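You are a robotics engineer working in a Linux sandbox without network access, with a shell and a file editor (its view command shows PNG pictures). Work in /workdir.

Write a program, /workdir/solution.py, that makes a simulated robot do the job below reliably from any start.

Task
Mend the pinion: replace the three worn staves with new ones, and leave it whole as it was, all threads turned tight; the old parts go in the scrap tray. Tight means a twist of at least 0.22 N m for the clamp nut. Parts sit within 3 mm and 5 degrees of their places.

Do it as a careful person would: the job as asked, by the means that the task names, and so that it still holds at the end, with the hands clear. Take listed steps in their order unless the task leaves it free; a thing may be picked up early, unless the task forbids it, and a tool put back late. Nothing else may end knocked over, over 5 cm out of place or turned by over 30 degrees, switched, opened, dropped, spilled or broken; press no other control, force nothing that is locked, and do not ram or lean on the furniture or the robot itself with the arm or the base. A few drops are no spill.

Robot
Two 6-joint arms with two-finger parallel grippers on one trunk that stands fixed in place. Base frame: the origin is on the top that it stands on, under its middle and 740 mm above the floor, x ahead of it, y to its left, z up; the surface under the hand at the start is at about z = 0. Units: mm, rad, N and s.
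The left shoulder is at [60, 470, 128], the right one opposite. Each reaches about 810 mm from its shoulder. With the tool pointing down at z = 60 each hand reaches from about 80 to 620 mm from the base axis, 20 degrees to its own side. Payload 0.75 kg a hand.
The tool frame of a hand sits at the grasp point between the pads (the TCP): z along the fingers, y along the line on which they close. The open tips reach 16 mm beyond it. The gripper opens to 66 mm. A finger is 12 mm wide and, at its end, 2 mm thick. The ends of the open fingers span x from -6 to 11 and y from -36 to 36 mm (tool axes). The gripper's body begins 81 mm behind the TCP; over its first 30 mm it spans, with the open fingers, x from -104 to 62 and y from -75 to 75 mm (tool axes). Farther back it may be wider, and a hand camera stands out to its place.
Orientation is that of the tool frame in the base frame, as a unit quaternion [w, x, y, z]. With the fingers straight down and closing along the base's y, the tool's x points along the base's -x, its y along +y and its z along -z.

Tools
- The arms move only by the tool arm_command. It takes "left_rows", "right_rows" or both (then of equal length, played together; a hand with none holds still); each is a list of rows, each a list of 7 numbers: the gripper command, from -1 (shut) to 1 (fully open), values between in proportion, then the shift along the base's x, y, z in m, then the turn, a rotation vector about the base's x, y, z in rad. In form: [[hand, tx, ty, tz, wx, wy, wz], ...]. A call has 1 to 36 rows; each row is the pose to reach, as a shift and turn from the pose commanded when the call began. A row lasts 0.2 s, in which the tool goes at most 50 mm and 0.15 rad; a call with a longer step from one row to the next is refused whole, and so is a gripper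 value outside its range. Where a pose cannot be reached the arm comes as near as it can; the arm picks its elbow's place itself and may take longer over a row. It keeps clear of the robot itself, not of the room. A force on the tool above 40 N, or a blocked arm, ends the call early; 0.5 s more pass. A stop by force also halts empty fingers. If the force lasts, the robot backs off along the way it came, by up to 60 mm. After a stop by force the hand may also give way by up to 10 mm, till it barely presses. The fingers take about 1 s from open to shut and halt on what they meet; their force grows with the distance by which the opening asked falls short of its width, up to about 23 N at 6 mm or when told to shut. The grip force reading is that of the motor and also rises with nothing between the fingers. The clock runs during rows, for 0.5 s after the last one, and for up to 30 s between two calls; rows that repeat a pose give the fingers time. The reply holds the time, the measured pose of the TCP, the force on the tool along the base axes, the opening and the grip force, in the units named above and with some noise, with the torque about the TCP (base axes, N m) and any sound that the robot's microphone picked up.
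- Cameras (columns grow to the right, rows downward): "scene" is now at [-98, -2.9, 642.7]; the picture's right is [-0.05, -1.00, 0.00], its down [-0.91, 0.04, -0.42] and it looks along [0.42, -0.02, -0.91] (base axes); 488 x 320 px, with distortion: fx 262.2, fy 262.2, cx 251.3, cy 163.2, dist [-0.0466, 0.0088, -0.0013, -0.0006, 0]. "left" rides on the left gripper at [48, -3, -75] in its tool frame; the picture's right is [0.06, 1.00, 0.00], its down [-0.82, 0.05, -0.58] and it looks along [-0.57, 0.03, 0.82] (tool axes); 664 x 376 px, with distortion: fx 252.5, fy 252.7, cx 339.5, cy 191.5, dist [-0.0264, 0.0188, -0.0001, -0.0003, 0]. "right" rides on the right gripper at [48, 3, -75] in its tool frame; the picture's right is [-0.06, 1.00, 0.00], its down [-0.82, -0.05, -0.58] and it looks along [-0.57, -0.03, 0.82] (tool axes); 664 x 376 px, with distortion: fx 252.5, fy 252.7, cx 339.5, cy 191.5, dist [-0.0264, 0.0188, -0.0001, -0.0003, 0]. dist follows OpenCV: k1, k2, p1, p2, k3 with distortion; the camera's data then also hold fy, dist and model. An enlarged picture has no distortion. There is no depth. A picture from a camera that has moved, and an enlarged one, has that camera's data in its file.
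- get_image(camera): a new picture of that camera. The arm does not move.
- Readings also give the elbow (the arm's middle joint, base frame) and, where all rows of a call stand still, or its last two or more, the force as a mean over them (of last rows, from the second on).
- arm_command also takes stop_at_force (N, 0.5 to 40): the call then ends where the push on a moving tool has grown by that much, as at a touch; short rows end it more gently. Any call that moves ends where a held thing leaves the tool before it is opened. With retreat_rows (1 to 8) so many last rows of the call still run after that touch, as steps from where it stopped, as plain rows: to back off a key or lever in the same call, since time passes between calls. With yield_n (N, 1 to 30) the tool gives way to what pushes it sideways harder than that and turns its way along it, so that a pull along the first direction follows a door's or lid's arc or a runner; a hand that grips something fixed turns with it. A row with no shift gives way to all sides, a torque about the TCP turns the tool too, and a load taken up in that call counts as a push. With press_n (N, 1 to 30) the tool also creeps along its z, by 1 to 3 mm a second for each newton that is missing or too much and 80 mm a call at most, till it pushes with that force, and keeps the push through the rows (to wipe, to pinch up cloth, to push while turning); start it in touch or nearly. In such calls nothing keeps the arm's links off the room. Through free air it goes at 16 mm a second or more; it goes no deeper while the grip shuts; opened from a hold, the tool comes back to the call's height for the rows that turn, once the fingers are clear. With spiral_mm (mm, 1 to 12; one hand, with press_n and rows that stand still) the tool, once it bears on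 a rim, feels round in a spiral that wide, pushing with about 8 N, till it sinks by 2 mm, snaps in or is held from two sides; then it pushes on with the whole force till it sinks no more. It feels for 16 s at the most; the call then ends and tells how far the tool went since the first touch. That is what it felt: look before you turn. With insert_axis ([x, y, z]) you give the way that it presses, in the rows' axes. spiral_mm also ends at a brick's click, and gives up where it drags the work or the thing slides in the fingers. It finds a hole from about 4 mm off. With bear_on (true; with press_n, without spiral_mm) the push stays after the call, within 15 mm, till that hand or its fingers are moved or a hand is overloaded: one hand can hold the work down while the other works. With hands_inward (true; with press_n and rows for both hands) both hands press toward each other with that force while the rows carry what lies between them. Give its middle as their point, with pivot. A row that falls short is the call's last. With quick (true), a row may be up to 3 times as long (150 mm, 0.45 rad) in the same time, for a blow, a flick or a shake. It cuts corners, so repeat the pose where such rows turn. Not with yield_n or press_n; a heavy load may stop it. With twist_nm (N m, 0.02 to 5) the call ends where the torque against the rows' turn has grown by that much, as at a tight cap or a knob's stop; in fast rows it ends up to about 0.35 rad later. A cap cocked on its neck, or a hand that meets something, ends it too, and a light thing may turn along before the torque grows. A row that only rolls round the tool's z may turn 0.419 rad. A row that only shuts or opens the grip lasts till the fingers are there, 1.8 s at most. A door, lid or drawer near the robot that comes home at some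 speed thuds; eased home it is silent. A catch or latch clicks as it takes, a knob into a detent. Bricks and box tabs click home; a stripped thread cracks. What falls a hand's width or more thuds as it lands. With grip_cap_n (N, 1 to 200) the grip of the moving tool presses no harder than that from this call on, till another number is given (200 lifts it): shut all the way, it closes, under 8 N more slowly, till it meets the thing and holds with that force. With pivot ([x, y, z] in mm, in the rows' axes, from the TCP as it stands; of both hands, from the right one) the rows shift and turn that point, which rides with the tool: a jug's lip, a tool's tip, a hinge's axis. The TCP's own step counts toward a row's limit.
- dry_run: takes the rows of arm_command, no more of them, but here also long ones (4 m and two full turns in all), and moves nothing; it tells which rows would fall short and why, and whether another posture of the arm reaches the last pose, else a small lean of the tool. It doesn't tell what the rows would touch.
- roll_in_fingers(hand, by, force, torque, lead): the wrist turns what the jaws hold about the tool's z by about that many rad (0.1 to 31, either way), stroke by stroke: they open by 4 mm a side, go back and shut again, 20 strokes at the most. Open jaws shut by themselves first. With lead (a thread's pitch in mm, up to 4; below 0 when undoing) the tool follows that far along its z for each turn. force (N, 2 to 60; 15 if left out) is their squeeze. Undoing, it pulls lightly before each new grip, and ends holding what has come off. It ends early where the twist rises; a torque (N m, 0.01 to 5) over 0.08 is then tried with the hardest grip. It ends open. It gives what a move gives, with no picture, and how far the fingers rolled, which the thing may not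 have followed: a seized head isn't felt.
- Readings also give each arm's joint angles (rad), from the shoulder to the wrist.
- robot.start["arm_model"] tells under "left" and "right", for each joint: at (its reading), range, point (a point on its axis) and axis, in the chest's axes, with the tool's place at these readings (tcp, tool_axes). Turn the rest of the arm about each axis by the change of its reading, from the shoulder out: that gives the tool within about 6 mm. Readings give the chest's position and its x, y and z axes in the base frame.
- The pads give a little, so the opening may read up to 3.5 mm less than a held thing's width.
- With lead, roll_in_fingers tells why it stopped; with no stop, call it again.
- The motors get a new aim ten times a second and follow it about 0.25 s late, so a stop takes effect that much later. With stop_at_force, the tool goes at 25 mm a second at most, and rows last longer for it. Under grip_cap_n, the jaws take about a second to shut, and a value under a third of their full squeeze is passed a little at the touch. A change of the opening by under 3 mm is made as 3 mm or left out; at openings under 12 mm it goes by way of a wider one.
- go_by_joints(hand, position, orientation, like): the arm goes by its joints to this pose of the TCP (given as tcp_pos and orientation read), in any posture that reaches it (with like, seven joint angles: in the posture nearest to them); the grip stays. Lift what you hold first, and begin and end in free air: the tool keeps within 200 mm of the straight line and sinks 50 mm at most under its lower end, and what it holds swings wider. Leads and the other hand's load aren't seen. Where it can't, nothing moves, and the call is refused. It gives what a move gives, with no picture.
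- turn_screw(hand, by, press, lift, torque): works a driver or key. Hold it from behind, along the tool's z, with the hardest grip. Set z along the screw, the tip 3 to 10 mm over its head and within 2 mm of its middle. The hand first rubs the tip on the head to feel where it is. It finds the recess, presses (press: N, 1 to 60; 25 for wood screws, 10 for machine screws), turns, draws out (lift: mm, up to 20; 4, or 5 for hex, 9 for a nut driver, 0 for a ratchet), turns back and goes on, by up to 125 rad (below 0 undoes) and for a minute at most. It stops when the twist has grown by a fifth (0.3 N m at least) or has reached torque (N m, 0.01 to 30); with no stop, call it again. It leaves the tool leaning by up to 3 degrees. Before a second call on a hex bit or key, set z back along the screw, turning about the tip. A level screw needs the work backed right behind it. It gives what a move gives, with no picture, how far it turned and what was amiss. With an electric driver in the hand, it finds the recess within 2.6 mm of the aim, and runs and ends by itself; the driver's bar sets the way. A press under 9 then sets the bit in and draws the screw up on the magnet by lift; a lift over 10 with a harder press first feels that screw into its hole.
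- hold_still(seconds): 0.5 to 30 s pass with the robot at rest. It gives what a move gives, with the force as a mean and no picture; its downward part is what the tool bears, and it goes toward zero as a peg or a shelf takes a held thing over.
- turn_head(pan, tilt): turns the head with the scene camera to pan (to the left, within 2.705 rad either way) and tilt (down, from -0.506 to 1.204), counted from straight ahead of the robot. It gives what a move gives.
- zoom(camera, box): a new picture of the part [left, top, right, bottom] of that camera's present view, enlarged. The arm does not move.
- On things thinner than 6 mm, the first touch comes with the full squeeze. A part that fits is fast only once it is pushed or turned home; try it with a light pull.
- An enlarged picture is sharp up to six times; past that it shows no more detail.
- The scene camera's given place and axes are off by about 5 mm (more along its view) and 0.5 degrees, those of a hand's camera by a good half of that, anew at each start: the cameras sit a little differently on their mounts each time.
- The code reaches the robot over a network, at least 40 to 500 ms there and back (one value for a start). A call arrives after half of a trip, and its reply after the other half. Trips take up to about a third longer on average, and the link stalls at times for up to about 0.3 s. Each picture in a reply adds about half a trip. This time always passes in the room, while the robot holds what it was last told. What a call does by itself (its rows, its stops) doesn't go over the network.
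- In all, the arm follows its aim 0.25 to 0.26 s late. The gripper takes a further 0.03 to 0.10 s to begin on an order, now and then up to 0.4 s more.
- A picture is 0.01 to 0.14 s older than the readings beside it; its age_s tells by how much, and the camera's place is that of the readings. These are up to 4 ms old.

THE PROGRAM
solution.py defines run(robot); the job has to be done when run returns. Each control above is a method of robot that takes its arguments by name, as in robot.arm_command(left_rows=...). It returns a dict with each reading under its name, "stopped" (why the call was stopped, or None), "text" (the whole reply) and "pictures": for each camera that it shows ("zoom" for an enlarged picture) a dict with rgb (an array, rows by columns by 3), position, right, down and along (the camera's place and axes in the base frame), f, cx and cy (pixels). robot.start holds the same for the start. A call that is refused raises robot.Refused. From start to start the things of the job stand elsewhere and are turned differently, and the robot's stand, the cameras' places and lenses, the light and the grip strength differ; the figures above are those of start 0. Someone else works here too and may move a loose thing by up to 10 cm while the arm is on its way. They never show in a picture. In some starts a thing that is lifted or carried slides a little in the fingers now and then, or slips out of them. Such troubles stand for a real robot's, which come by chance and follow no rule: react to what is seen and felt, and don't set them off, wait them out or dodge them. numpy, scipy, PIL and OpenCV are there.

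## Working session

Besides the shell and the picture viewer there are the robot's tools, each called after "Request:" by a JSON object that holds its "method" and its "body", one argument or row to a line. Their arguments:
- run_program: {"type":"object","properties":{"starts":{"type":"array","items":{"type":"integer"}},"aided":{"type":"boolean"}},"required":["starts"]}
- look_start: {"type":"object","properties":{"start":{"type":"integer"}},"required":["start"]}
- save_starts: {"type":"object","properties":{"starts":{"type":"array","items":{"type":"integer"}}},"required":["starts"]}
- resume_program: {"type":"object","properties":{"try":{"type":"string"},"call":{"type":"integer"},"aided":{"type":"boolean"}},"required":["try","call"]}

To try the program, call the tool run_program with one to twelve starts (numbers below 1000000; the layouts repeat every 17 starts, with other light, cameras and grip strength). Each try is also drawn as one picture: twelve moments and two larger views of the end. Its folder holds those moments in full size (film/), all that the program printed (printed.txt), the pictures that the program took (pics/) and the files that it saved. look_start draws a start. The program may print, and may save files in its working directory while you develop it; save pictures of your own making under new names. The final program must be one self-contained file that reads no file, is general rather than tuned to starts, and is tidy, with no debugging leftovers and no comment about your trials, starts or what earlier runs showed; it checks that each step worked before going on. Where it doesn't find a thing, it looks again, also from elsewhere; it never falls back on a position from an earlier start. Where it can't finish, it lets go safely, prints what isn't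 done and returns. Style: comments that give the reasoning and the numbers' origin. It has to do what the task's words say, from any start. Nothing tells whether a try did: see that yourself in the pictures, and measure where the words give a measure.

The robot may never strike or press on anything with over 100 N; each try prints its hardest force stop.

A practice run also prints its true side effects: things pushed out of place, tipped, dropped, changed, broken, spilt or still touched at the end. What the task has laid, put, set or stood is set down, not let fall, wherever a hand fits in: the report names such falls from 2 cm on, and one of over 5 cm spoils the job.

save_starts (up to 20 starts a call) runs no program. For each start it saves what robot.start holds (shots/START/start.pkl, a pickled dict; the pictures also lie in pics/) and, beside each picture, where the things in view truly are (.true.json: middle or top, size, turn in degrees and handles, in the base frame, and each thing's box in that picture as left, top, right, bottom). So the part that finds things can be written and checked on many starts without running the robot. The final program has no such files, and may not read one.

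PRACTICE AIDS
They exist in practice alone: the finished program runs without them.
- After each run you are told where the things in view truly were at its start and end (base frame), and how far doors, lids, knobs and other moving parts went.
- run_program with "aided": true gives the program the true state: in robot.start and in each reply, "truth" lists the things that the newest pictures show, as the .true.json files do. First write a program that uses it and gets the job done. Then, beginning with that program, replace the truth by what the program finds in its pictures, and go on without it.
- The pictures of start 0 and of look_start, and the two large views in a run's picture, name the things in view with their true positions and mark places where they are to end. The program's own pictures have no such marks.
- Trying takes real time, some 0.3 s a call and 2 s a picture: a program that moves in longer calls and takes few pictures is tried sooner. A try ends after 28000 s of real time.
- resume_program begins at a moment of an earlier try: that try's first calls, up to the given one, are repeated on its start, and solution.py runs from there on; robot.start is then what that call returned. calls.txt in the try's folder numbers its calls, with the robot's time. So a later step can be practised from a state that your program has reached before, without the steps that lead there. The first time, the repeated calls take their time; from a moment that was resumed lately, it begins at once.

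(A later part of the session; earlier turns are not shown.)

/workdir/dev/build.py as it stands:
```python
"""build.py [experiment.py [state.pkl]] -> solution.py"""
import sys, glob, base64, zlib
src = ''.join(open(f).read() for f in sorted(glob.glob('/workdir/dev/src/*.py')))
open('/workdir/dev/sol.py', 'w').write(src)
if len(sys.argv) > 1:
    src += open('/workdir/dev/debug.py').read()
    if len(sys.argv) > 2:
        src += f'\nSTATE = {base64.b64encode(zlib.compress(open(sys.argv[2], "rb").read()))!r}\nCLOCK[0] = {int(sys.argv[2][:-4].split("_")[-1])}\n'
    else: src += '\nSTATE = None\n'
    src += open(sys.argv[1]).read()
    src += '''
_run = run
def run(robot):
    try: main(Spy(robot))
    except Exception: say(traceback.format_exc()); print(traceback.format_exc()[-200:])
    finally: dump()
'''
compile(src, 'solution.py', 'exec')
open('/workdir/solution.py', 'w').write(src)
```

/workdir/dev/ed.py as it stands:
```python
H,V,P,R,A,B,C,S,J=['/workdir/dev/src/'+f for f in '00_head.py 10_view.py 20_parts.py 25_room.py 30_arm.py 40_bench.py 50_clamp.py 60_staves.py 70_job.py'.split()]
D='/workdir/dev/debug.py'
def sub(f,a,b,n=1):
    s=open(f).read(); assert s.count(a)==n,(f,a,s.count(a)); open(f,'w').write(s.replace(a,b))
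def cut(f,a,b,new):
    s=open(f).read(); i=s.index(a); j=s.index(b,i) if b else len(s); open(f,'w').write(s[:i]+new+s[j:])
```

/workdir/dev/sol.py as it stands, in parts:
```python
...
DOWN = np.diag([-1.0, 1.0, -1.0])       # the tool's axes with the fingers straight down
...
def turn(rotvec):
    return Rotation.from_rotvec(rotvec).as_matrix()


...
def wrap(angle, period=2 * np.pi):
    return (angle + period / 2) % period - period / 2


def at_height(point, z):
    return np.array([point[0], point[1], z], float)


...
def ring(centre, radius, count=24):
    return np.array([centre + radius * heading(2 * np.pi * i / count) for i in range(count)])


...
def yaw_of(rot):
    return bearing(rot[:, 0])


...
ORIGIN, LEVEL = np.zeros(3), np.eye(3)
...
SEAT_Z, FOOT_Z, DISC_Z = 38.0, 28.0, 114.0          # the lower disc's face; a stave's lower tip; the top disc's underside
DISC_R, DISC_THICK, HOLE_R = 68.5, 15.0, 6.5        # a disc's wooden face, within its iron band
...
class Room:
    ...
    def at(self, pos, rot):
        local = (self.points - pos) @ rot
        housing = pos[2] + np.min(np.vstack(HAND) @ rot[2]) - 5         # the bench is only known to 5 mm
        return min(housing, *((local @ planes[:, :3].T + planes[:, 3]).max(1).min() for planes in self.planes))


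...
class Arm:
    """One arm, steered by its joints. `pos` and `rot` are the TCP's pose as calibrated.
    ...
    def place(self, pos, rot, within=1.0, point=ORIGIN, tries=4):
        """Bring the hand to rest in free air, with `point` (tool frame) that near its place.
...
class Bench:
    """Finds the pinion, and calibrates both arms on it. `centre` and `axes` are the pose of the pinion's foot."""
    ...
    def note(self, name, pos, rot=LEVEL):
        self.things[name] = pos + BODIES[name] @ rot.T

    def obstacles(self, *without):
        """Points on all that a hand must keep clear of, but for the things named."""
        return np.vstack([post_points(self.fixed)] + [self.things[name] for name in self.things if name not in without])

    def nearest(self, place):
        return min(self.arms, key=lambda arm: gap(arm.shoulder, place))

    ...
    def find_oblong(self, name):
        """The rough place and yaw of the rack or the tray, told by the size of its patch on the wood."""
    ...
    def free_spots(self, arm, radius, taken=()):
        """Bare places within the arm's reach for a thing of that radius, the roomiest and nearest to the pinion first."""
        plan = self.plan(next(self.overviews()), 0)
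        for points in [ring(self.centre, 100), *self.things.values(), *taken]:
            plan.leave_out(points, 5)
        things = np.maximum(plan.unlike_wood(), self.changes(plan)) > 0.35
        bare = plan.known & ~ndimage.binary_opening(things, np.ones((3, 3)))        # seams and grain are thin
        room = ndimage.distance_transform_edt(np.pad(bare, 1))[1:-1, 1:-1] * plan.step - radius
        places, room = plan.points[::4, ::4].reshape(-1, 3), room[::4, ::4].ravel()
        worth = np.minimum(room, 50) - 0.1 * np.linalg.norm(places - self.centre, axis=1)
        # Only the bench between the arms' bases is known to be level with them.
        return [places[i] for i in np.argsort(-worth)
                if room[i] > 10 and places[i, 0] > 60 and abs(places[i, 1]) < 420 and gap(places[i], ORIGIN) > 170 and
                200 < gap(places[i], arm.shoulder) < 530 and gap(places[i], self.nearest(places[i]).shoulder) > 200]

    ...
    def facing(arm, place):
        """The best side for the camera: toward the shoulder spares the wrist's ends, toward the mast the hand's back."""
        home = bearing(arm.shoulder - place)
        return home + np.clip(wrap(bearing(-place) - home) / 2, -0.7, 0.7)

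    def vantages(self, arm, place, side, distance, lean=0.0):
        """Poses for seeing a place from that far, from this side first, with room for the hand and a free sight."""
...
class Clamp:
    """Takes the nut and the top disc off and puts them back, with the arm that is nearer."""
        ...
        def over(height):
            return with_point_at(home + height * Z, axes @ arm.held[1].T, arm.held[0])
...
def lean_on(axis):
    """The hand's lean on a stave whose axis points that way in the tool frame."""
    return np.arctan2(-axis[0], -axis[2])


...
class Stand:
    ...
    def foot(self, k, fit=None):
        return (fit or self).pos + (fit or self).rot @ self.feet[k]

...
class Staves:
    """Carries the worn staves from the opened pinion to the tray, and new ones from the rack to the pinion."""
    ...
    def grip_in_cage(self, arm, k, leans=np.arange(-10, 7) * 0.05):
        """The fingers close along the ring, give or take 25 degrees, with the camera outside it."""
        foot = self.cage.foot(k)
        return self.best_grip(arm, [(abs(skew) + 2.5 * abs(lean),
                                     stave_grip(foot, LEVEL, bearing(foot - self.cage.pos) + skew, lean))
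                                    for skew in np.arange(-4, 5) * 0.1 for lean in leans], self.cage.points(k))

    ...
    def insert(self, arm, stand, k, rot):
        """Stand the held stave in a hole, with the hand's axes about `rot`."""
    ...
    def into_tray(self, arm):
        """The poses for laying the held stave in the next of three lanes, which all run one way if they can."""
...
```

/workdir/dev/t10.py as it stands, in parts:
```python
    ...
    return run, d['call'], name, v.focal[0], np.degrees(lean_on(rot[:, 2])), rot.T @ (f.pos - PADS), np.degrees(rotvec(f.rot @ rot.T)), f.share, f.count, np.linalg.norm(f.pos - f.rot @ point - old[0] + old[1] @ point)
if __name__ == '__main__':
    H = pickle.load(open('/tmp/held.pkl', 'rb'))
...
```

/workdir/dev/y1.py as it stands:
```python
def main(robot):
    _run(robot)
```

```bash
cd /workdir; cat > dev/off.py <<'E'
"""offline bench for a layout: real overview, nominal arms"""
import sys, json, time; sys.path.insert(0,'/workdir/dev')
from vw import *
from t10 import mk
import sol
OVER = {}
for r, d in pickle.load(open('/tmp/over.pkl', 'rb')):
    if d['call'] == 8: OVER.setdefault(int(r.split('start')[1]) % 17, d)
class Fake:
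    def __init__(s, n):
        s.start = pickle.load(open(f'/workdir/shots/{n}/start.pkl', 'rb')); s.d = OVER[n]
    def turn_head(s, **k): pass
    def get_image(s, camera):
        d = s.d
        return {'pictures': {'scene': dict(rgb=cv2.imdecode(d['png'], 1), position=d['eye'], right=d['rot'][:, 0], down=d['rot'][:, 1], along=d['rot'][:, 2], f=d['focal'][0], fy=d['focal'][1], cx=d['centre'][0], cy=d['centre'][1], dist=d['dist'])}}
def bench(n):
    b = Bench(Fake(n))
    tr = json.load(open(glob.glob(f'/workdir/shots/{n}/pics/*scene.true.json')[0]))['things']
    b.centre = at_height([t for t in tr if t['name'] == 'clamp nut'][0]['centre'], 0); b.axes = LEVEL; b.note('pinion', b.centre)
    b.rack = b.find_oblong('rack'); b.tray = b.find_oblong('tray')
    return b
class Stop(Exception): pass
class F:
    def __init__(s, pos, rot): s.pos, s.rot = pos, rot
E
cat > dev/t19.py <<'E'
from off import *
from multiprocessing import Pool
def one(n):
    if n not in OVER: return f'{n} none'
    b = bench(n); c = Clamp(b); arm = c.arm; out = f'L{n} {arm.side[0]} '
    log = []
    _b = Arm.best_of
    def best(self, o, room, e=2.5):
        t = time.time(); r = _b(self, o, room, e); log.append((r, room.at(*r) if r else None, time.time() - t)); return r
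    Arm.best_of = best
    def stop(*a, **k): raise Stop
    Arm.travel = stop
    def plan(f, *a):
        log.clear()
        try: f(*a)
        except Stop: pass
        except Trouble as e: return None
        return log[-1]
    def first(place, side, d):
        v = next(b.vantages(arm, place, side, d), None)
        return '-' if v is None else f'{np.degrees(wrap(yaw_of(v[1]) - side)):.0f}'
    out += 'looks ' + first(b.centre + 164 * Z, c.side, 130) + ' ' + first(b.centre + 129 * Z, c.side, 190)
    c.disc_home = (b.centre + DISC_Z * Z, LEVEL)
    for name, held, spots in (('nut', (np.array([.7, 0, 21]), DOWN.T @ turn(np.pi / 2 * Z)), lambda: b.free_spots(arm, 35, [ring(s, 95) for s in b.free_spots(arm, DISC_R)[:1]])),
                              ('disc', (np.array([3.5, 0, 36]), DOWN.T), lambda: b.free_spots(arm, DISC_R))):
        if name == 'disc':
            r = plan(c.take_disc, F(b.centre + DISC_Z * Z, LEVEL)); out += f' | off lean {np.degrees(lean_on(r[0][1][2])):.0f}'
        t = time.time(); S = spots(); t = time.time() - t
        arm.held = held; r = plan(b.set_down, arm, S); arm.held = None
        pos, rot = r[0]; place = pos + rot @ held[0]; prot = rot @ held[1]; b.note(name, place, prot)
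        out += f' | {name} {len(S)} {place[:2].round()} skew {np.degrees(wrap(yaw_of(rot) - b.facing(arm, place))):.0f} room {r[1]:.0f}'
        out += ' look ' + first(place + 12 * Z, b.facing(arm, place), 130 if name == 'nut' else 190)
        r = plan(c.take_nut if name == 'nut' else c.take_disc, F(place, prot))
        out += f' re lean {np.degrees(lean_on(r[0][1][2])):.0f} room {r[1]:.0f}'
    s = Staves(b); s.tray = b.tray; ra = b.nearest(s.tray[0]); out += ' | lanes'
    for k in (2, 4, 7):
        g = s.grip_in_cage(ra, k); foot = s.cage.foot(k)
        ra.held = (g[1].T @ (foot - g[0]), g[1].T); s.cage.filled.discard(k)
        s.scrapped = (2, 4, 7).index(k); p = s.into_tray(ra); out += f' {np.degrees(yaw_of(p[0][1])):.0f}'
    Arm.best_of = _b
    return out
if __name__ == '__main__':
    for r in Pool(2).map(one, range(17)): print(r)
E
cd dev; python3 t19.py
```

```text
multiprocessing.pool.RemoteTraceback: 
"""
Traceback (most recent call last):
  File "/workdir/dev/t19.py", line 33, in one
    r = plan(c.take_nut if name == 'nut' else c.take_disc, F(place, prot))
  File "/workdir/dev/t19.py", line 15, in plan
    try: f(*a)
         ~^^^^
  File "/workdir/dev/sol.py", line 1364, in take_nut
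    self.pick_up('nut', fit, [BY_TIPS_LYING] if tilt_of(fit.rot[:, 2]) > 1 else [BY_TIPS, *BY_WINGS])
    ~~~~~~~~~~~~^^^^^^^^^^^^^^^^^^^^^^^^^^^^^^^^^^^^^^^^^^^^^^^^^^^^^^^^^^^^^^^^^^^^^^^^^^^^^^^^^^^^^
  File "/workdir/dev/sol.py", line 1349, in pick_up
    points = self.bench.obstacles(name, *['pinion'] * (fit.pos[2] > DISC_Z - 10))
                                         ~~~~~~~~~~~^~~~~~~~~~~~~~~~~~~~~~~~~~~~
TypeError: can't multiply sequence by non-int of type 'numpy.bool'
"""

The above exception was the direct cause of the following exception:

Traceback (most recent call last):
  File "/workdir/dev/t19.py", line 43, in <module>
    for r in Pool(2).map(one, range(17)): print(r)
             ~~~~~~~~~~~^^^^^^^^^^^^^^^^
TypeError: can't multiply sequence by non-int of type 'numpy.bool'
```

```bash
cd /workdir; python3 - <<'E'
import sys; sys.path.insert(0,'dev')
from ed import *
sub(C,"""obstacles(name, *['pinion'] * (fit.pos[2] > DISC_Z - 10))""","""obstacles(name, 'pinion' if fit.pos[2] > DISC_Z - 10 else None)""")
E
python3 dev/build.py dev/y1.py; cd dev; python3 t19.py
```

```text
multiprocessing.pool.RemoteTraceback: 
"""
Traceback (most recent call last):
  File "/workdir/dev/t19.py", line 28, in one
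    t = time.time(); S = spots(); t = time.time() - t
                         ~~~~~^^
  File "/workdir/dev/t19.py", line 25, in <lambda>
    ('disc', (np.array([3.5, 0, 36]), DOWN.T), lambda: b.free_spots(arm, DISC_R))):
                                                       ~~~~~~~~~~~~^^^^^^^^^^^^^
  File "/workdir/dev/sol.py", line 1177, in free_spots
    plan = self.plan(next(self.overviews()), 0)
                     ~~~~^^^^^^^^^^^^^^^^^^
  File "/workdir/dev/sol.py", line 1076, in overviews
    self.use(None)
    ~~~~~~~~^^^^^^
  File "/workdir/dev/sol.py", line 1070, in use
    self.out.travel(*self.parked(self.out), CARRY_Z if self.out.held else CLEAR_Z)
    ~~~~~~~~~~~~~~~^^^^^^^^^^^^^^^^^^^^^^^^^^^^^^^^^^^^^^^^^^^^^^^^^^^^^^^^^^^^^^^
  File "/workdir/dev/t19.py", line 11, in stop
    def stop(*a, **k): raise Stop
                       ^^^^^^^^^^
off.Stop
"""

The above exception was the direct cause of the following exception:

Traceback (most recent call last):
  File "/workdir/dev/t19.py", line 43, in <module>
    for r in Pool(2).map(one, range(17)): print(r)
             ~~~~~~~~~~~^^^^^^^^^^^^^^^^
off.Stop
```

```bash
cd /workdir/dev; sed -i 's/^    Arm.travel = stop/    Arm.travel = stop; Bench.use = lambda s, a: a/' t19.py; python3 t19.py
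```

```text
L0 l looks 0 0 | nut 337 [388. 120.] skew 0 room 20 look 0 re lean -0 room 20 | off lean -0 | disc 219 [ 76. 228.] skew 0 room 37 look 0 re lean -0 room 41 | lanes -115 -115 -115
L1 r looks 0 0 | nut 28 [ 352. -144.] skew 30 room 23 look 0 re lean -0 room 23 | off lean -0 | disc 14 [  64. -168.] skew 0 room 27 look 0 re lean -0 room 29 | lanes 165 165 165
L2 l looks 0 0 | nut 293 [256. 396.] skew -0 room 45 look -0 re lean -0 room 45 | off lean -0 | disc 351 [304. 216.] skew 0 room 43 look 0 re lean -0 room 48 | lanes -125 -125 -125
L3 l looks 0 0 | nut 170 [256. 396.] skew -0 room 32 look -0 re lean -0 room 32 | off lean -0 | disc 139 [124. 252.] skew 0 room 46 look 0 re lean -0 room 32 | lanes 120 120 120
L4 l looks 0 0 | nut 228 [268. 348.] skew 0 room 29 look 0 re lean -0 room 29 | off lean -0 | disc 158 [124. 228.] skew 0 room 35 look 0 re lean -0 room 41 | lanes 120 120 120
L5 r looks 0 0 | nut 79 [ 244. -384.] skew 0 room 39 look 0 re lean -0 room 39 | off lean -0 | disc 79 [  88. -168.] skew 0 room 42 look 0 re lean -0 room 34 | lanes -105 -105 -105
L6 l looks 0 0 | nut 233 [520. 228.] skew -0 room 42 look -0 re lean -0 room 42 | off lean -0 | disc 289 [328. 240.] skew 0 room 44 look 0 re lean -0 room 46 | lanes -165 -165 -165
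L7 l looks 0 0 | nut 255 [268. 372.] skew 0 room 58 look 0 re lean -0 room 58 | off lean -0 | disc 372 [376. 204.] skew -0 room 69 look -0 re lean -0 room 69 | lanes -165 -165 -165
L8 l looks 0 0 | nut 251 [472. 156.] skew 0 room 26 look 0 re lean -0 room 26 | off lean -0 | disc 381 [316. 252.] skew -0 room 65 look -0 re lean -0 room 75 | lanes -110 -110 -110
L9 r looks 0 0 | nut 90 [ 400. -168.] skew 0 room 22 look 0 re lean -0 room 22 | off lean -0 | disc 64 [  76. -180.] skew 0 room 44 look 0 re lean -0 room 38 | lanes 180 180 180
L10 l looks 0 0 | nut 373 [376. 120.] skew 0 room 44 look 0 re lean -0 room 44 | off lean -0 | disc 231 [ 76. 228.] skew 0 room 37 look 0 re lean -0 room 41 | lanes 165 165 165
11 none
L12 l looks 0 0 | nut 233 [124. 144.] skew 0 room 20 look 0 re lean -0 room 20 | off lean -0 | disc 291 [436. 216.] skew 0 room 52 look 0 re lean -0 room 64 | lanes 120 120 120
L13 l looks 0 0 | nut 240 [232. 324.] skew 0 room 26 look 0 re lean -0 room 26 | off lean -0 | disc 108 [ 76. 228.] skew 0 room 37 look 0 re lean -0 room 41 | lanes 120 120 120
L14 l looks 0 0 | nut 209 [ 76. 168.] skew 0 room 36 look 0 re lean -0 room 36 | off lean -0 | disc 296 [436. 216.] skew -0 room 52 look -0 re lean -0 room 64 | lanes -170 -170 -170
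L15 l looks 0 0 | nut 281 [496. 180.] skew 0 room 35 look 0 re lean -0 room 35 | off lean -0 | disc 421 [316. 228.] skew -0 room 53 look -0 re lean -0 room 55 | lanes -150 -150 -150
L16 r looks 0 0 | nut 56 [ 352. -396.] skew 0 room 23 look 0 re lean -0 room 23 | off lean -0 | disc 25 [  64. -168.] skew 0 room 27 look 0 re lean -0 room 29 | lanes -125 -125 -125
```

```bash
cd /workdir; python3 - <<'E'
import sys; sys.path.insert(0,'dev')
from ed import *
sub(B,"places[i, 0] > 60 and","places[i, 0] > 10 and")
E
python3 dev/build.py dev/y1.py; cd dev; python3 t19.py | cut -c1-200 | grep " r looks"
```

```text
L1 r looks 0 0 | nut 28 [ 352. -144.] skew 30 room 23 look 0 re lean -0 room 23 | off lean -0 | disc 49 [  40. -192.] skew 0 room 40 look 0 re lean -0 room 30 | lanes 165 165 165
L5 r looks 0 0 | nut 79 [ 244. -384.] skew 0 room 39 look 0 re lean -0 room 39 | off lean -0 | disc 114 [  88. -168.] skew 0 room 42 look 0 re lean -0 room 34 | lanes -105 -105 -105
L9 r looks 0 0 | nut 90 [ 400. -168.] skew 0 room 22 look 0 re lean -0 room 22 | off lean -0 | disc 99 [  76. -180.] skew 0 room 44 look 0 re lean -0 room 38 | lanes 180 180 180
L16 r looks 0 0 | nut 56 [ 352. -396.] skew 0 room 23 look 0 re lean -0 room 23 | off lean -0 | disc 59 [  52. -180.] skew 0 room 32 look 0 re lean -0 room 36 | lanes -125 -125 -125
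```

Request:
{"method": "run_program", "body": {
  "starts": [27,28,29,30,31,32,33,34,35,36,37,43]
}}

```text
start 27: the program ran to its end; ended at 620 s after 246 calls; force stops 1, the hardest at 52 N; side effects: lp worn2 is still touched; picture: runs/032_start27/film.png
truly, at the start (base frame, mm): pale stave middle [291.0, 316.0, 54.0], turned -103.0 degrees; pale stave middle [230.0, 75.0, 76.0], turned -90.0 degrees; pale stave middle [277.0, 257.0, 54.0], turned -103.0 degrees; pale stave middle [160.0, 75.0, 76.0], turned -90.0 degrees; pale stave middle [264.0, 199.0, 54.0], turned -103.0 degrees; pale stave middle [160.0, 5.0, 76.0], turned -90.0 degrees; top disc middle [195.0, 40.0, 133.0], turned -90.0 degrees; clamp nut middle [195.0, 40.0, 165.0], turned -90.0 degrees; worn stave middle [230.0, 5.0, 76.0], turned -90.0 degrees; worn stave middle [145.0, 40.0, 76.0], turned -90.0 degrees; scrap top [197.0, -220.0, 4.0], turned -103.0 degrees; stave rack middle [277.0, 257.0, 8.0], turned -103.0 degrees; lantern leaflet middle [501.0, -204.0, 133.0], turned -92.0 degrees; scrap tray middle [197.0, -220.0, 18.0], turned -103.0 degrees
truly, at the end (base frame, mm): pale stave middle [240.0, -128.0, 10.0], turned 71.0 degrees; pale stave middle [291.0, 316.0, 54.0], turned -103.0 degrees; pale stave middle [245.0, 40.0, 76.0], turned -90.0 degrees; pale stave middle [236.0, 92.0, 77.0], turned -88.0 degrees; pale stave middle [277.0, 257.0, 54.0], turned -103.0 degrees; pale stave middle [163.0, 87.0, 77.0], turned -89.0 degrees; pale stave middle [264.0, 199.0, 54.0], turned -103.0 degrees; pale stave middle [149.0, 9.0, 77.0], turned -91.0 degrees; top disc middle [70.0, 225.0, 19.0], turned -105.0 degrees; clamp nut middle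 [392.0, 128.0, 13.0], turned -102.0 degrees; worn stave middle [230.0, 5.0, 76.0], turned -90.0 degrees; worn stave middle [177.0, 60.0, 48.0], turned -27.0 degrees; worn stave middle [213.0, -74.0, 79.0], turned 175.0 degrees; scrap top [200.0, -261.0, 4.0], turned -98.0 degrees; scrap tray middle [200.0, -261.0, 18.0], turned -98.0 degrees; lantern leaflet middle [501.0, -204.0, 133.0], turned -92.0 degrees
Not finished: the worn staves are not all in the tray, nor what comes after it (the right arm cannot reach [266. -62. 223.]).
The left hand could not be cleared (it found no way there; nothing moved).
The right hand could not be cleared (it found no way there; nothing moved).

start 28: the program ran to its end; ended at 1169 s after 562 calls; force stops 1, the hardest at 40 N; side effects: none; picture: runs/032_start28/film.png
truly, at the start (base frame, mm): pale stave middle [245.0, -60.0, 76.0], turned -90.0 degrees; pale stave middle [277.0, 354.0, 54.0], turned -103.0 degrees; pale stave middle [280.0, 25.0, 76.0], turned -90.0 degrees; pale stave middle [263.0, 296.0, 54.0], turned -103.0 degrees; pale stave middle [210.0, 25.0, 76.0], turned -90.0 degrees; pale stave middle [249.0, 238.0, 54.0], turned -103.0 degrees; pale stave middle [210.0, -45.0, 76.0], turned -90.0 degrees; top disc middle [245.0, -10.0, 133.0], turned -90.0 degrees; clamp nut middle [245.0, -10.0, 165.0], turned -90.0 degrees; worn stave middle [280.0, -45.0, 76.0], turned -90.0 degrees; worn stave middle [245.0, 40.0, 76.0], turned -90.0 degrees; worn stave middle [195.0, -10.0, 76.0], turned -90.0 degrees; scrap top [294.0, -250.0, 4.0], turned -86.0 degrees; lantern leaflet middle [493.0, -291.0, 133.0], turned -90.0 degrees; stave rack middle [263.0, 296.0, 8.0], turned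 -103.0 degrees; scrap tray middle [294.0, -250.0, 18.0], turned -86.0 degrees
truly, at the end (base frame, mm): pale stave middle [245.0, -60.0, 76.0], turned -90.0 degrees; pale stave middle [280.0, -45.0, 76.0], turned 42.0 degrees; pale stave middle [295.0, -10.0, 76.0], turned -90.0 degrees; pale stave middle [280.0, 25.0, 76.0], turned -90.0 degrees; pale stave middle [195.0, -10.0, 76.0], turned -105.0 degrees; pale stave middle [210.0, 25.0, 76.0], turned -90.0 degrees; pale stave middle [245.0, 40.0, 76.0], turned 176.0 degrees; pale stave middle [210.0, -45.0, 76.0], turned -90.0 degrees; top disc middle [245.0, -10.0, 133.0], turned -90.0 degrees; clamp nut middle [245.0, -10.0, 165.0], turned -123.0 degrees; worn stave middle [294.0, -249.0, 14.0], turned 95.0 degrees; worn stave middle [295.0, -294.0, 14.0], turned -86.0 degrees; worn stave middle [290.0, -204.0, 14.0], turned -86.0 degrees; scrap top [297.0, -250.0, 4.0], turned -85.0 degrees; stave rack middle [261.0, 297.0, 8.0], turned -104.0 degrees; lantern leaflet middle [493.0, -291.0, 133.0], turned -90.0 degrees
The pinion is mended.

start 29: the program ran to its end; ended at 1185 s after 531 calls; force stops 0; side effects: none; picture: runs/032_start29/film.png
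truly, at the start (base frame, mm): pale stave middle [295.0, -10.0, 76.0], turned -90.0 degrees; pale stave middle [224.0, 347.0, 54.0], turned -81.0 degrees; pale stave middle [330.0, 75.0, 76.0], turned -90.0 degrees; pale stave middle [233.0, 288.0, 54.0], turned -81.0 degrees; pale stave middle [260.0, 75.0, 76.0], turned -90.0 degrees; pale stave middle [242.0, 229.0, 54.0], turned -81.0 degrees; pale stave middle [260.0, 5.0, 76.0], turned -90.0 degrees; top disc middle [295.0, 40.0, 133.0], turned -90.0 degrees; clamp nut middle [295.0, 40.0, 165.0], turned -90.0 degrees; worn stave middle [330.0, 5.0, 76.0], turned -90.0 degrees; worn stave middle [295.0, 90.0, 76.0], turned -90.0 degrees; worn stave middle [245.0, 40.0, 76.0], turned -90.0 degrees; scrap top [275.0, -242.0, 4.0], turned -61.0 degrees; stave rack middle [233.0, 288.0, 8.0], turned -81.0 degrees; scrap tray middle [275.0, -242.0, 18.0], turned -61.0 degrees; lantern leaflet middle [551.0, -229.0, 133.0], turned -90.0 degrees
truly, at the end (base frame, mm): pale stave middle [295.0, -10.0, 76.0], turned -90.0 degrees; pale stave middle [295.0, 90.0, 76.0], turned -177.0 degrees; pale stave middle [345.0, 40.0, 76.0], turned -90.0 degrees; pale stave middle [330.0, 75.0, 76.0], turned -90.0 degrees; pale stave middle [246.0, 39.0, 76.0], turned -76.0 degrees; pale stave middle [260.0, 75.0, 76.0], turned -90.0 degrees; pale stave middle [330.0, 4.0, 76.0], turned 62.0 degrees; pale stave middle [260.0, 5.0, 76.0], turned -90.0 degrees; top disc middle [295.0, 40.0, 133.0], turned -90.0 degrees; clamp nut middle [295.0, 40.0, 165.0], turned -12.0 degrees; worn stave middle [275.0, -229.0, 14.0], turned 29.0 degrees; worn stave middle [304.0, -218.0, 14.0], turned -151.0 degrees; worn stave middle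 [249.0, -248.0, 14.0], turned -152.0 degrees; scrap top [275.0, -242.0, 4.0], turned -61.0 degrees; stave rack middle [233.0, 288.0, 8.0], turned -81.0 degrees; scrap tray middle [275.0, -242.0, 18.0], turned -61.0 degrees
The pinion is mended.

start 30: the program ran to its end; ended at 1230 s after 537 calls; force stops 0; side effects: none; picture: runs/032_start30/film.png
truly, at the start (base frame, mm): pale stave middle [384.0, 325.0, 54.0], turned -118.0 degrees; pale stave middle [355.0, 272.0, 54.0], turned -118.0 degrees; pale stave middle [160.0, 75.0, 76.0], turned -90.0 degrees; pale stave middle [326.0, 219.0, 54.0], turned -118.0 degrees; pale stave middle [160.0, 5.0, 76.0], turned -90.0 degrees; top disc middle [195.0, 40.0, 133.0], turned -90.0 degrees; clamp nut middle [195.0, 40.0, 165.0], turned -90.0 degrees; worn stave middle [145.0, 40.0, 76.0], turned -90.0 degrees; scrap top [265.0, -191.0, 4.0], turned -59.0 degrees; stave rack middle [355.0, 272.0, 8.0], turned -118.0 degrees; scrap tray middle [265.0, -191.0, 18.0], turned -59.0 degrees; lantern leaflet middle [482.0, -146.0, 133.0], turned -91.0 degrees
truly, at the end (base frame, mm): pale stave middle [195.0, -10.0, 76.0], turned -90.0 degrees; pale stave middle [230.0, 4.0, 76.0], turned 0.0 degrees; pale stave middle [245.0, 40.0, 76.0], turned -90.0 degrees; pale stave middle [230.0, 75.0, 76.0], turned -90.0 degrees; pale stave middle [145.0, 40.0, 76.0], turned -121.0 degrees; pale stave middle [160.0, 75.0, 76.0], turned -90.0 degrees; pale stave middle [195.0, 90.0, 76.0], turned 158.0 degrees; pale stave middle [160.0, 5.0, 76.0], turned -90.0 degrees; top disc middle [195.0, 40.0, 133.0], turned -89.0 degrees; clamp nut middle [195.0, 40.0, 165.0], turned -9.0 degrees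; worn stave middle [263.0, -177.0, 14.0], turned 31.0 degrees; worn stave middle [292.0, -166.0, 14.0], turned -149.0 degrees; worn stave middle [235.0, -200.0, 14.0], turned -149.0 degrees; scrap top [265.0, -191.0, 4.0], turned -59.0 degrees; stave rack middle [354.0, 274.0, 8.0], turned -119.0 degrees; scrap tray middle [265.0, -191.0, 18.0], turned -59.0 degrees
The pinion is mended.

start 31: the program ran to its end; ended at 1122 s after 489 calls; force stops 0; side effects: none; picture: runs/032_start31/film.png
truly, at the start (base frame, mm): pale stave middle [295.0, -10.0, 76.0], turned -90.0 degrees; pale stave middle [217.0, 276.0, 54.0], turned -98.0 degrees; pale stave middle [330.0, 75.0, 76.0], turned -90.0 degrees; pale stave middle [209.0, 216.0, 54.0], turned -98.0 degrees; pale stave middle [260.0, 75.0, 76.0], turned -90.0 degrees; pale stave middle [200.0, 157.0, 54.0], turned -98.0 degrees; pale stave middle [260.0, 5.0, 76.0], turned -90.0 degrees; top disc middle [295.0, 40.0, 133.0], turned -90.0 degrees; clamp nut middle [295.0, 40.0, 165.0], turned -90.0 degrees; worn stave middle [295.0, 90.0, 76.0], turned -90.0 degrees; worn stave middle [245.0, 40.0, 76.0], turned -90.0 degrees; scrap top [266.0, -213.0, 4.0], turned -80.0 degrees; stave rack middle [209.0, 216.0, 8.0], turned -98.0 degrees; scrap tray middle [266.0, -213.0, 18.0], turned -80.0 degrees
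truly, at the end (base frame, mm): pale stave middle [295.0, -10.0, 76.0], turned -90.0 degrees; pale stave middle [331.0, 5.0, 76.0], turned 47.0 degrees; pale stave middle [330.0, 75.0, 76.0], turned -90.0 degrees; pale stave middle [246.0, 39.0, 76.0], turned -77.0 degrees; pale stave middle [260.0, 75.0, 76.0], turned -90.0 degrees; pale stave middle [296.0, 90.0, 76.0], turned -165.0 degrees; pale stave middle [260.0, 5.0, 76.0], turned -90.0 degrees; top disc middle [295.0, 40.0, 133.0], turned -90.0 degrees; clamp nut middle [295.0, 40.0, 165.0], turned -91.0 degrees; worn stave middle [265.0, -209.0, 14.0], turned 99.0 degrees; worn stave middle [276.0, -252.0, 14.0], turned -80.0 degrees; worn stave middle [257.0, -166.0, 14.0], turned -80.0 degrees; scrap top [267.0, -212.0, 4.0], turned -80.0 degrees; stave rack middle [208.0, 217.0, 8.0], turned -97.0 degrees; scrap tray middle [267.0, -212.0, 18.0], turned -80.0 degrees; lantern leaflet middle [572.0, -195.0, 133.0], turned -100.0 degrees
The pinion is mended.

start 32: the program ran to its end; ended at 1228 s after 520 calls; force stops 0; side effects: none; picture: runs/032_start32/film.png
truly, at the start (base frame, mm): pale stave middle [79.0, 238.0, 54.0], turned -85.0 degrees; pale stave middle [230.0, 75.0, 76.0], turned -90.0 degrees; pale stave middle [85.0, 178.0, 54.0], turned -85.0 degrees; pale stave middle [160.0, 75.0, 76.0], turned -90.0 degrees; pale stave middle [90.0, 118.0, 54.0], turned -85.0 degrees; pale stave middle [160.0, 5.0, 76.0], turned -90.0 degrees; top disc middle [195.0, 40.0, 133.0], turned -90.0 degrees; clamp nut middle [195.0, 40.0, 165.0], turned -90.0 degrees; worn stave middle [230.0, 5.0, 76.0], turned -90.0 degrees; worn stave middle [145.0, 40.0, 76.0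], turned -90.0 degrees; scrap top [184.0, -151.0, 4.0], turned -61.0 degrees; stave rack middle [85.0, 178.0, 8.0], turned -85.0 degrees; lantern leaflet middle [443.0, -132.0, 133.0], turned -85.0 degrees
truly, at the end (base frame, mm): pale stave middle [195.0, -10.0, 76.0], turned -90.0 degrees; pale stave middle [195.0, 90.0, 76.0], turned -132.0 degrees; pale stave middle [245.0, 40.0, 76.0], turned -90.0 degrees; pale stave middle [230.0, 75.0, 76.0], turned -90.0 degrees; pale stave middle [145.0, 40.0, 76.0], turned -41.0 degrees; pale stave middle [160.0, 75.0, 76.0], turned -90.0 degrees; pale stave middle [230.0, 4.0, 76.0], turned 92.0 degrees; pale stave middle [160.0, 5.0, 76.0], turned -90.0 degrees; top disc middle [195.0, 40.0, 133.0], turned -90.0 degrees; clamp nut middle [195.0, 40.0, 165.0], turned -9.0 degrees; worn stave middle [185.0, -146.0, 14.0], turned 119.0 degrees; worn stave middle [206.0, -186.0, 14.0], turned 119.0 degrees; worn stave middle [160.0, -108.0, 14.0], turned -62.0 degrees; scrap top [184.0, -151.0, 4.0], turned -61.0 degrees; lantern leaflet middle [443.0, -132.0, 133.0], turned -85.0 degrees; scrap tray middle [184.0, -151.0, 18.0], turned -61.0 degrees
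The pinion is mended.

start 33: the program ran to its end; ended at 810 s after 304 calls; force stops 0; side effects: none; picture: runs/032_start33/film.png
truly, at the start (base frame, mm): pale stave middle [295.0, -110.0, 76.0], turned -90.0 degrees; pale stave middle [181.0, 290.0, 54.0], turned -80.0 degrees; pale stave middle [330.0, -25.0, 76.0], turned -90.0 degrees; pale stave middle [191.0, 230.0, 54.0], turned -80.0 degrees; pale stave middle [260.0, -25.0, 76.0], turned -90.0 degrees; pale stave middle [202.0, 171.0, 54.0], turned -80.0 degrees; pale stave middle [260.0, -95.0, 76.0], turned -90.0 degrees; top disc middle [295.0, -60.0, 133.0], turned -90.0 degrees; clamp nut middle [295.0, -60.0, 165.0], turned -90.0 degrees; worn stave middle [330.0, -95.0, 76.0], turned -90.0 degrees; worn stave middle [295.0, -10.0, 76.0], turned -90.0 degrees; worn stave middle [245.0, -60.0, 76.0], turned -90.0 degrees; scrap top [227.0, -260.0, 4.0], turned -126.0 degrees; scrap tray middle [227.0, -260.0, 18.0], turned -126.0 degrees; stave rack middle [191.0, 230.0, 8.0], turned -80.0 degrees; lantern leaflet middle [545.0, -263.0, 133.0], turned -86.0 degrees
truly, at the end (base frame, mm): pale stave middle [295.0, -110.0, 76.0], turned -90.0 degrees; pale stave middle [295.0, -10.0, 76.0], turned -160.0 degrees; pale stave middle [345.0, -60.0, 76.0], turned -90.0 degrees; pale stave middle [330.0, -25.0, 76.0], turned -90.0 degrees; pale stave middle [245.0, -60.0, 76.0], turned -88.0 degrees; pale stave middle [260.0, -25.0, 76.0], turned -90.0 degrees; pale stave middle [371.0, 157.0, 48.0], turned -55.0 degrees; pale stave middle [260.0, -95.0, 76.0], turned -90.0 degrees; top disc middle [55.0, -181.0, 19.0], turned -71.0 degrees; clamp nut middle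 [321.0, -408.0, 13.0], turned -109.0 degrees; worn stave middle [225.0, -257.0, 14.0], turned 144.0 degrees; worn stave middle [253.0, -273.0, 14.0], turned 144.0 degrees; worn stave middle [201.0, -238.0, 14.0], turned -36.0 degrees; scrap top [229.0, -257.0, 4.0], turned -126.0 degrees; stave rack middle [191.0, 233.0, 8.0], turned -80.0 degrees; scrap tray middle [229.0, -257.0, 18.0], turned -126.0 degrees
Not finished: the new staves are not all in, nor what comes after it (the left arm cannot reach [338. -90. 196.]).
The left hand could not be cleared (the left arm was stopped: stopped in row 6 (left hand): the held thing left the tool; the commanded pose is now the measured one).
The right hand could not be cleared (the left arm was stopped: it lost its hold).

start 34: the program ran to its end; ended at 1279 s after 522 calls; force stops 0; side effects: none; picture: runs/032_start34/film.png
truly, at the start (base frame, mm): pale stave middle [298.0, 333.0, 54.0], turned -94.0 degrees; pale stave middle [245.0, 40.0, 76.0], turned -90.0 degrees; pale stave middle [294.0, 273.0, 54.0], turned -94.0 degrees; pale stave middle [160.0, 75.0, 76.0], turned -90.0 degrees; pale stave middle [290.0, 213.0, 54.0], turned -94.0 degrees; pale stave middle [160.0, 5.0, 76.0], turned -90.0 degrees; top disc middle [195.0, 40.0, 133.0], turned -90.0 degrees; clamp nut middle [195.0, 40.0, 165.0], turned -90.0 degrees; worn stave middle [145.0, 40.0, 76.0], turned -90.0 degrees; scrap top [234.0, -188.0, 4.0], turned -118.0 degrees; stave rack middle [294.0, 273.0, 8.0], turned -94.0 degrees; lantern leaflet middle [459.0, -210.0, 133.0], turned -90.0 degrees; scrap tray middle [234.0, -188.0, 18.0], turned -118.0 degrees
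truly, at the end (base frame, mm): pale stave middle [195.0, -10.0, 76.0], turned -90.0 degrees; pale stave middle [231.0, 4.0, 76.0], turned 30.0 degrees; pale stave middle [245.0, 40.0, 76.0], turned -90.0 degrees; pale stave middle [230.0, 75.0, 76.0], turned -90.0 degrees; pale stave middle [145.0, 40.0, 76.0], turned -97.0 degrees; pale stave middle [160.0, 75.0, 76.0], turned -90.0 degrees; pale stave middle [195.0, 90.0, 76.0], turned -175.0 degrees; pale stave middle [160.0, 5.0, 76.0], turned -90.0 degrees; top disc middle [195.0, 40.0, 133.0], turned -90.0 degrees; clamp nut middle [195.0, 40.0, 165.0], turned -8.0 degrees; worn stave middle [238.0, -188.0, 14.0], turned 152.0 degrees; worn stave middle [267.0, -202.0, 14.0], turned 152.0 degrees; worn stave middle [211.0, -175.0, 14.0], turned -28.0 degrees; scrap top [235.0, -187.0, 4.0], turned -118.0 degrees; stave rack middle [293.0, 275.0, 8.0], turned -94.0 degrees; lantern leaflet middle [459.0, -210.0, 133.0], turned -90.0 degrees
The pinion is mended.

start 35: the program ran to its end; ended at 1222 s after 539 calls; force stops 0; side effects: none; picture: runs/032_start35/film.png
truly, at the start (base frame, mm): pale stave middle [245.0, -60.0, 76.0], turned -90.0 degrees; pale stave middle [402.0, 280.0, 54.0], turned -108.0 degrees; pale stave middle [280.0, 25.0, 76.0], turned -90.0 degrees; pale stave middle [384.0, 223.0, 54.0], turned -108.0 degrees; pale stave middle [210.0, 25.0, 76.0], turned -90.0 degrees; pale stave middle [365.0, 166.0, 54.0], turned -108.0 degrees; pale stave middle [210.0, -45.0, 76.0], turned -90.0 degrees; top disc middle [245.0, -10.0, 133.0], turned -90.0 degrees; clamp nut middle [245.0, -10.0, 165.0], turned -90.0 degrees; worn stave middle [280.0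, -45.0, 76.0], turned -90.0 degrees; worn stave middle [245.0, 40.0, 76.0], turned -90.0 degrees; worn stave middle [195.0, -10.0, 76.0], turned -90.0 degrees; scrap top [218.0, -265.0, 4.0], turned -106.0 degrees; scrap tray middle [218.0, -265.0, 18.0], turned -106.0 degrees; stave rack middle [384.0, 223.0, 8.0], turned -108.0 degrees; lantern leaflet middle [510.0, -273.0, 133.0], turned -101.0 degrees
truly, at the end (base frame, mm): pale stave middle [245.0, -60.0, 76.0], turned -90.0 degrees; pale stave middle [280.0, -45.0, 76.0], turned 49.0 degrees; pale stave middle [295.0, -10.0, 76.0], turned -90.0 degrees; pale stave middle [280.0, 25.0, 76.0], turned -90.0 degrees; pale stave middle [195.0, -10.0, 76.0], turned -105.0 degrees; pale stave middle [210.0, 26.0, 76.0], turned -90.0 degrees; pale stave middle [245.0, 40.0, 76.0], turned 169.0 degrees; pale stave middle [210.0, -45.0, 76.0], turned -90.0 degrees; top disc middle [245.0, -9.0, 133.0], turned -90.0 degrees; clamp nut middle [245.0, -10.0, 165.0], turned -126.0 degrees; worn stave middle [217.0, -261.0, 14.0], turned 75.0 degrees; worn stave middle [203.0, -304.0, 14.0], turned -105.0 degrees; worn stave middle [226.0, -216.0, 14.0], turned -105.0 degrees; scrap top [219.0, -265.0, 4.0], turned -105.0 degrees; scrap tray middle [219.0, -265.0, 18.0], turned -105.0 degrees; lantern leaflet middle [510.0, -273.0, 133.0], turned -101.0 degrees
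The pinion is mended.

start 36: the program ran to its end; ended at 1321 s after 502 calls; force stops 0; side effects: none; picture: runs/032_start36/film.png
truly, at the start (base frame, mm): pale stave middle [121.0, 337.0, 54.0], turned -83.0 degrees; pale stave middle [128.0, 277.0, 54.0], turned -83.0 degrees; pale stave middle [135.0, 217.0, 54.0], turned -83.0 degrees; pale stave middle [110.0, 5.0, 76.0], turned -90.0 degrees; top disc middle [145.0, 40.0, 133.0], turned -90.0 degrees; clamp nut middle [145.0, 40.0, 165.0], turned -90.0 degrees; worn stave middle [95.0, 40.0, 76.0], turned -90.0 degrees; scrap top [152.0, -180.0, 4.0], turned -126.0 degrees; stave rack middle [128.0, 277.0, 8.0], turned -83.0 degrees; lantern leaflet middle [401.0, -137.0, 133.0], turned -96.0 degrees
truly, at the end (base frame, mm): pale stave middle [145.0, -10.0, 76.0], turned -90.0 degrees; pale stave middle [145.0, 90.0, 76.0], turned -149.0 degrees; pale stave middle [180.0, 75.0, 76.0], turned -90.0 degrees; pale stave middle [95.0, 40.0, 76.0], turned -70.0 degrees; pale stave middle [110.0, 75.0, 76.0], turned -90.0 degrees; pale stave middle [180.0, 4.0, 76.0], turned 88.0 degrees; pale stave middle [110.0, 5.0, 76.0], turned -90.0 degrees; top disc middle [145.0, 40.0, 133.0], turned -90.0 degrees; clamp nut middle [145.0, 40.0, 165.0], turned -15.0 degrees; worn stave middle [152.0, -174.0, 14.0], turned 145.0 degrees; worn stave middle [177.0, -194.0, 14.0], turned 145.0 degrees; worn stave middle [128.0, -154.0, 14.0], turned -36.0 degrees; scrap top [154.0, -176.0, 4.0], turned -126.0 degrees; lantern leaflet middle [401.0, -137.0, 133.0], turned -96.0 degrees; stave rack middle [127.0, 280.0, 8.0], turned -83.0 degrees; scrap tray middle [154.0, -176.0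, 18.0], turned -126.0 degrees
The pinion is mended.

start 37: the program ran to its end; ended at 1136 s after 511 calls; force stops 0; side effects: none; picture: runs/032_start37/film.png
truly, at the start (base frame, mm): pale stave middle [354.0, 307.0, 54.0], turned -95.0 degrees; pale stave middle [230.0, 75.0, 76.0], turned -90.0 degrees; pale stave middle [349.0, 247.0, 54.0], turned -95.0 degrees; pale stave middle [160.0, 75.0, 76.0], turned -90.0 degrees; pale stave middle [344.0, 187.0, 54.0], turned -95.0 degrees; pale stave middle [160.0, 5.0, 76.0], turned -90.0 degrees; top disc middle [195.0, 40.0, 133.0], turned -90.0 degrees; clamp nut middle [195.0, 40.0, 165.0], turned -90.0 degrees; worn stave middle [230.0, 5.0, 76.0], turned -90.0 degrees; worn stave middle [195.0, 90.0, 76.0], turned -90.0 degrees; worn stave middle [145.0, 40.0, 76.0], turned -90.0 degrees; scrap top [164.0, -217.0, 4.0], turned -60.0 degrees; stave rack middle [349.0, 247.0, 8.0], turned -95.0 degrees; scrap tray middle [164.0, -217.0, 18.0], turned -60.0 degrees; lantern leaflet middle [511.0, -145.0, 133.0], turned -87.0 degrees
truly, at the end (base frame, mm): pale stave middle [195.0, -10.0, 76.0], turned -90.0 degrees; pale stave middle [230.0, 4.0, 76.0], turned 32.0 degrees; pale stave middle [245.0, 40.0, 76.0], turned -90.0 degrees; pale stave middle [230.0, 75.0, 76.0], turned -90.0 degrees; pale stave middle [145.0, 40.0, 76.0], turned -95.0 degrees; pale stave middle [160.0, 75.0, 76.0], turned -90.0 degrees; pale stave middle [195.0, 90.0, 76.0], turned -177.0 degrees; pale stave middle [160.0, 5.0, 76.0], turned -90.0 degrees; top disc middle [195.0, 40.0, 133.0], turned -90.0 degrees; clamp nut middle [195.0, 40.0, 165.0], turned -9.0 degrees; worn stave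 middle [156.0, -207.0, 14.0], turned 31.0 degrees; worn stave middle [185.0, -191.0, 14.0], turned -149.0 degrees; worn stave middle [131.0, -224.0, 14.0], turned -149.0 degrees; scrap top [164.0, -218.0, 4.0], turned -60.0 degrees; stave rack middle [350.0, 247.0, 8.0], turned -95.0 degrees; scrap tray middle [164.0, -218.0, 18.0], turned -60.0 degrees
The pinion is mended.

start 43: the program ran to its end; ended at 1223 s after 536 calls; force stops 0; side effects: none; picture: runs/032_start43/film.png
truly, at the start (base frame, mm): pale stave middle [295.0, -60.0, 76.0], turned -90.0 degrees; pale stave middle [228.0, 289.0, 54.0], turned -114.0 degrees; pale stave middle [330.0, 25.0, 76.0], turned -90.0 degrees; pale stave middle [203.0, 234.0, 54.0], turned -114.0 degrees; pale stave middle [260.0, 25.0, 76.0], turned -90.0 degrees; pale stave middle [179.0, 179.0, 54.0], turned -114.0 degrees; pale stave middle [260.0, -45.0, 76.0], turned -90.0 degrees; top disc middle [295.0, -10.0, 133.0], turned -90.0 degrees; clamp nut middle [295.0, -10.0, 165.0], turned -90.0 degrees; worn stave middle [330.0, -45.0, 76.0], turned -90.0 degrees; worn stave middle [295.0, 40.0, 76.0], turned -90.0 degrees; worn stave middle [245.0, -10.0, 76.0], turned -90.0 degrees; scrap top [257.0, -291.0, 4.0], turned -87.0 degrees; stave rack middle [203.0, 234.0, 8.0], turned -114.0 degrees; scrap tray middle [257.0, -291.0, 18.0], turned -87.0 degrees; lantern leaflet middle [582.0, -183.0, 133.0], turned -88.0 degrees
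truly, at the end (base frame, mm): pale stave middle [295.0, -60.0, 76.0], turned -90.0 degrees; pale stave middle [330.0, -45.0, 76.0], turned 30.0 degrees; pale stave middle [345.0, -10.0, 76.0], turned -90.0 degrees; pale stave middle [330.0, 25.0, 76.0], turned -90.0 degrees; pale stave middle [245.0, -10.0, 76.0], turned -96.0 degrees; pale stave middle [260.0, 25.0, 76.0], turned -90.0 degrees; pale stave middle [295.0, 40.0, 76.0], turned -176.0 degrees; pale stave middle [260.0, -45.0, 76.0], turned -90.0 degrees; top disc middle [295.0, -10.0, 133.0], turned -91.0 degrees; clamp nut middle [295.0, -10.0, 165.0], turned 7.0 degrees; worn stave middle [256.0, -289.0, 14.0], turned 93.0 degrees; worn stave middle [258.0, -332.0, 14.0], turned -87.0 degrees; worn stave middle [253.0, -242.0, 14.0], turned -87.0 degrees; scrap top [258.0, -291.0, 4.0], turned -87.0 degrees; scrap tray middle [258.0, -291.0, 18.0], turned -87.0 degrees; stave rack middle [203.0, 234.0, 8.0], turned -113.0 degrees
The pinion is mended.
```

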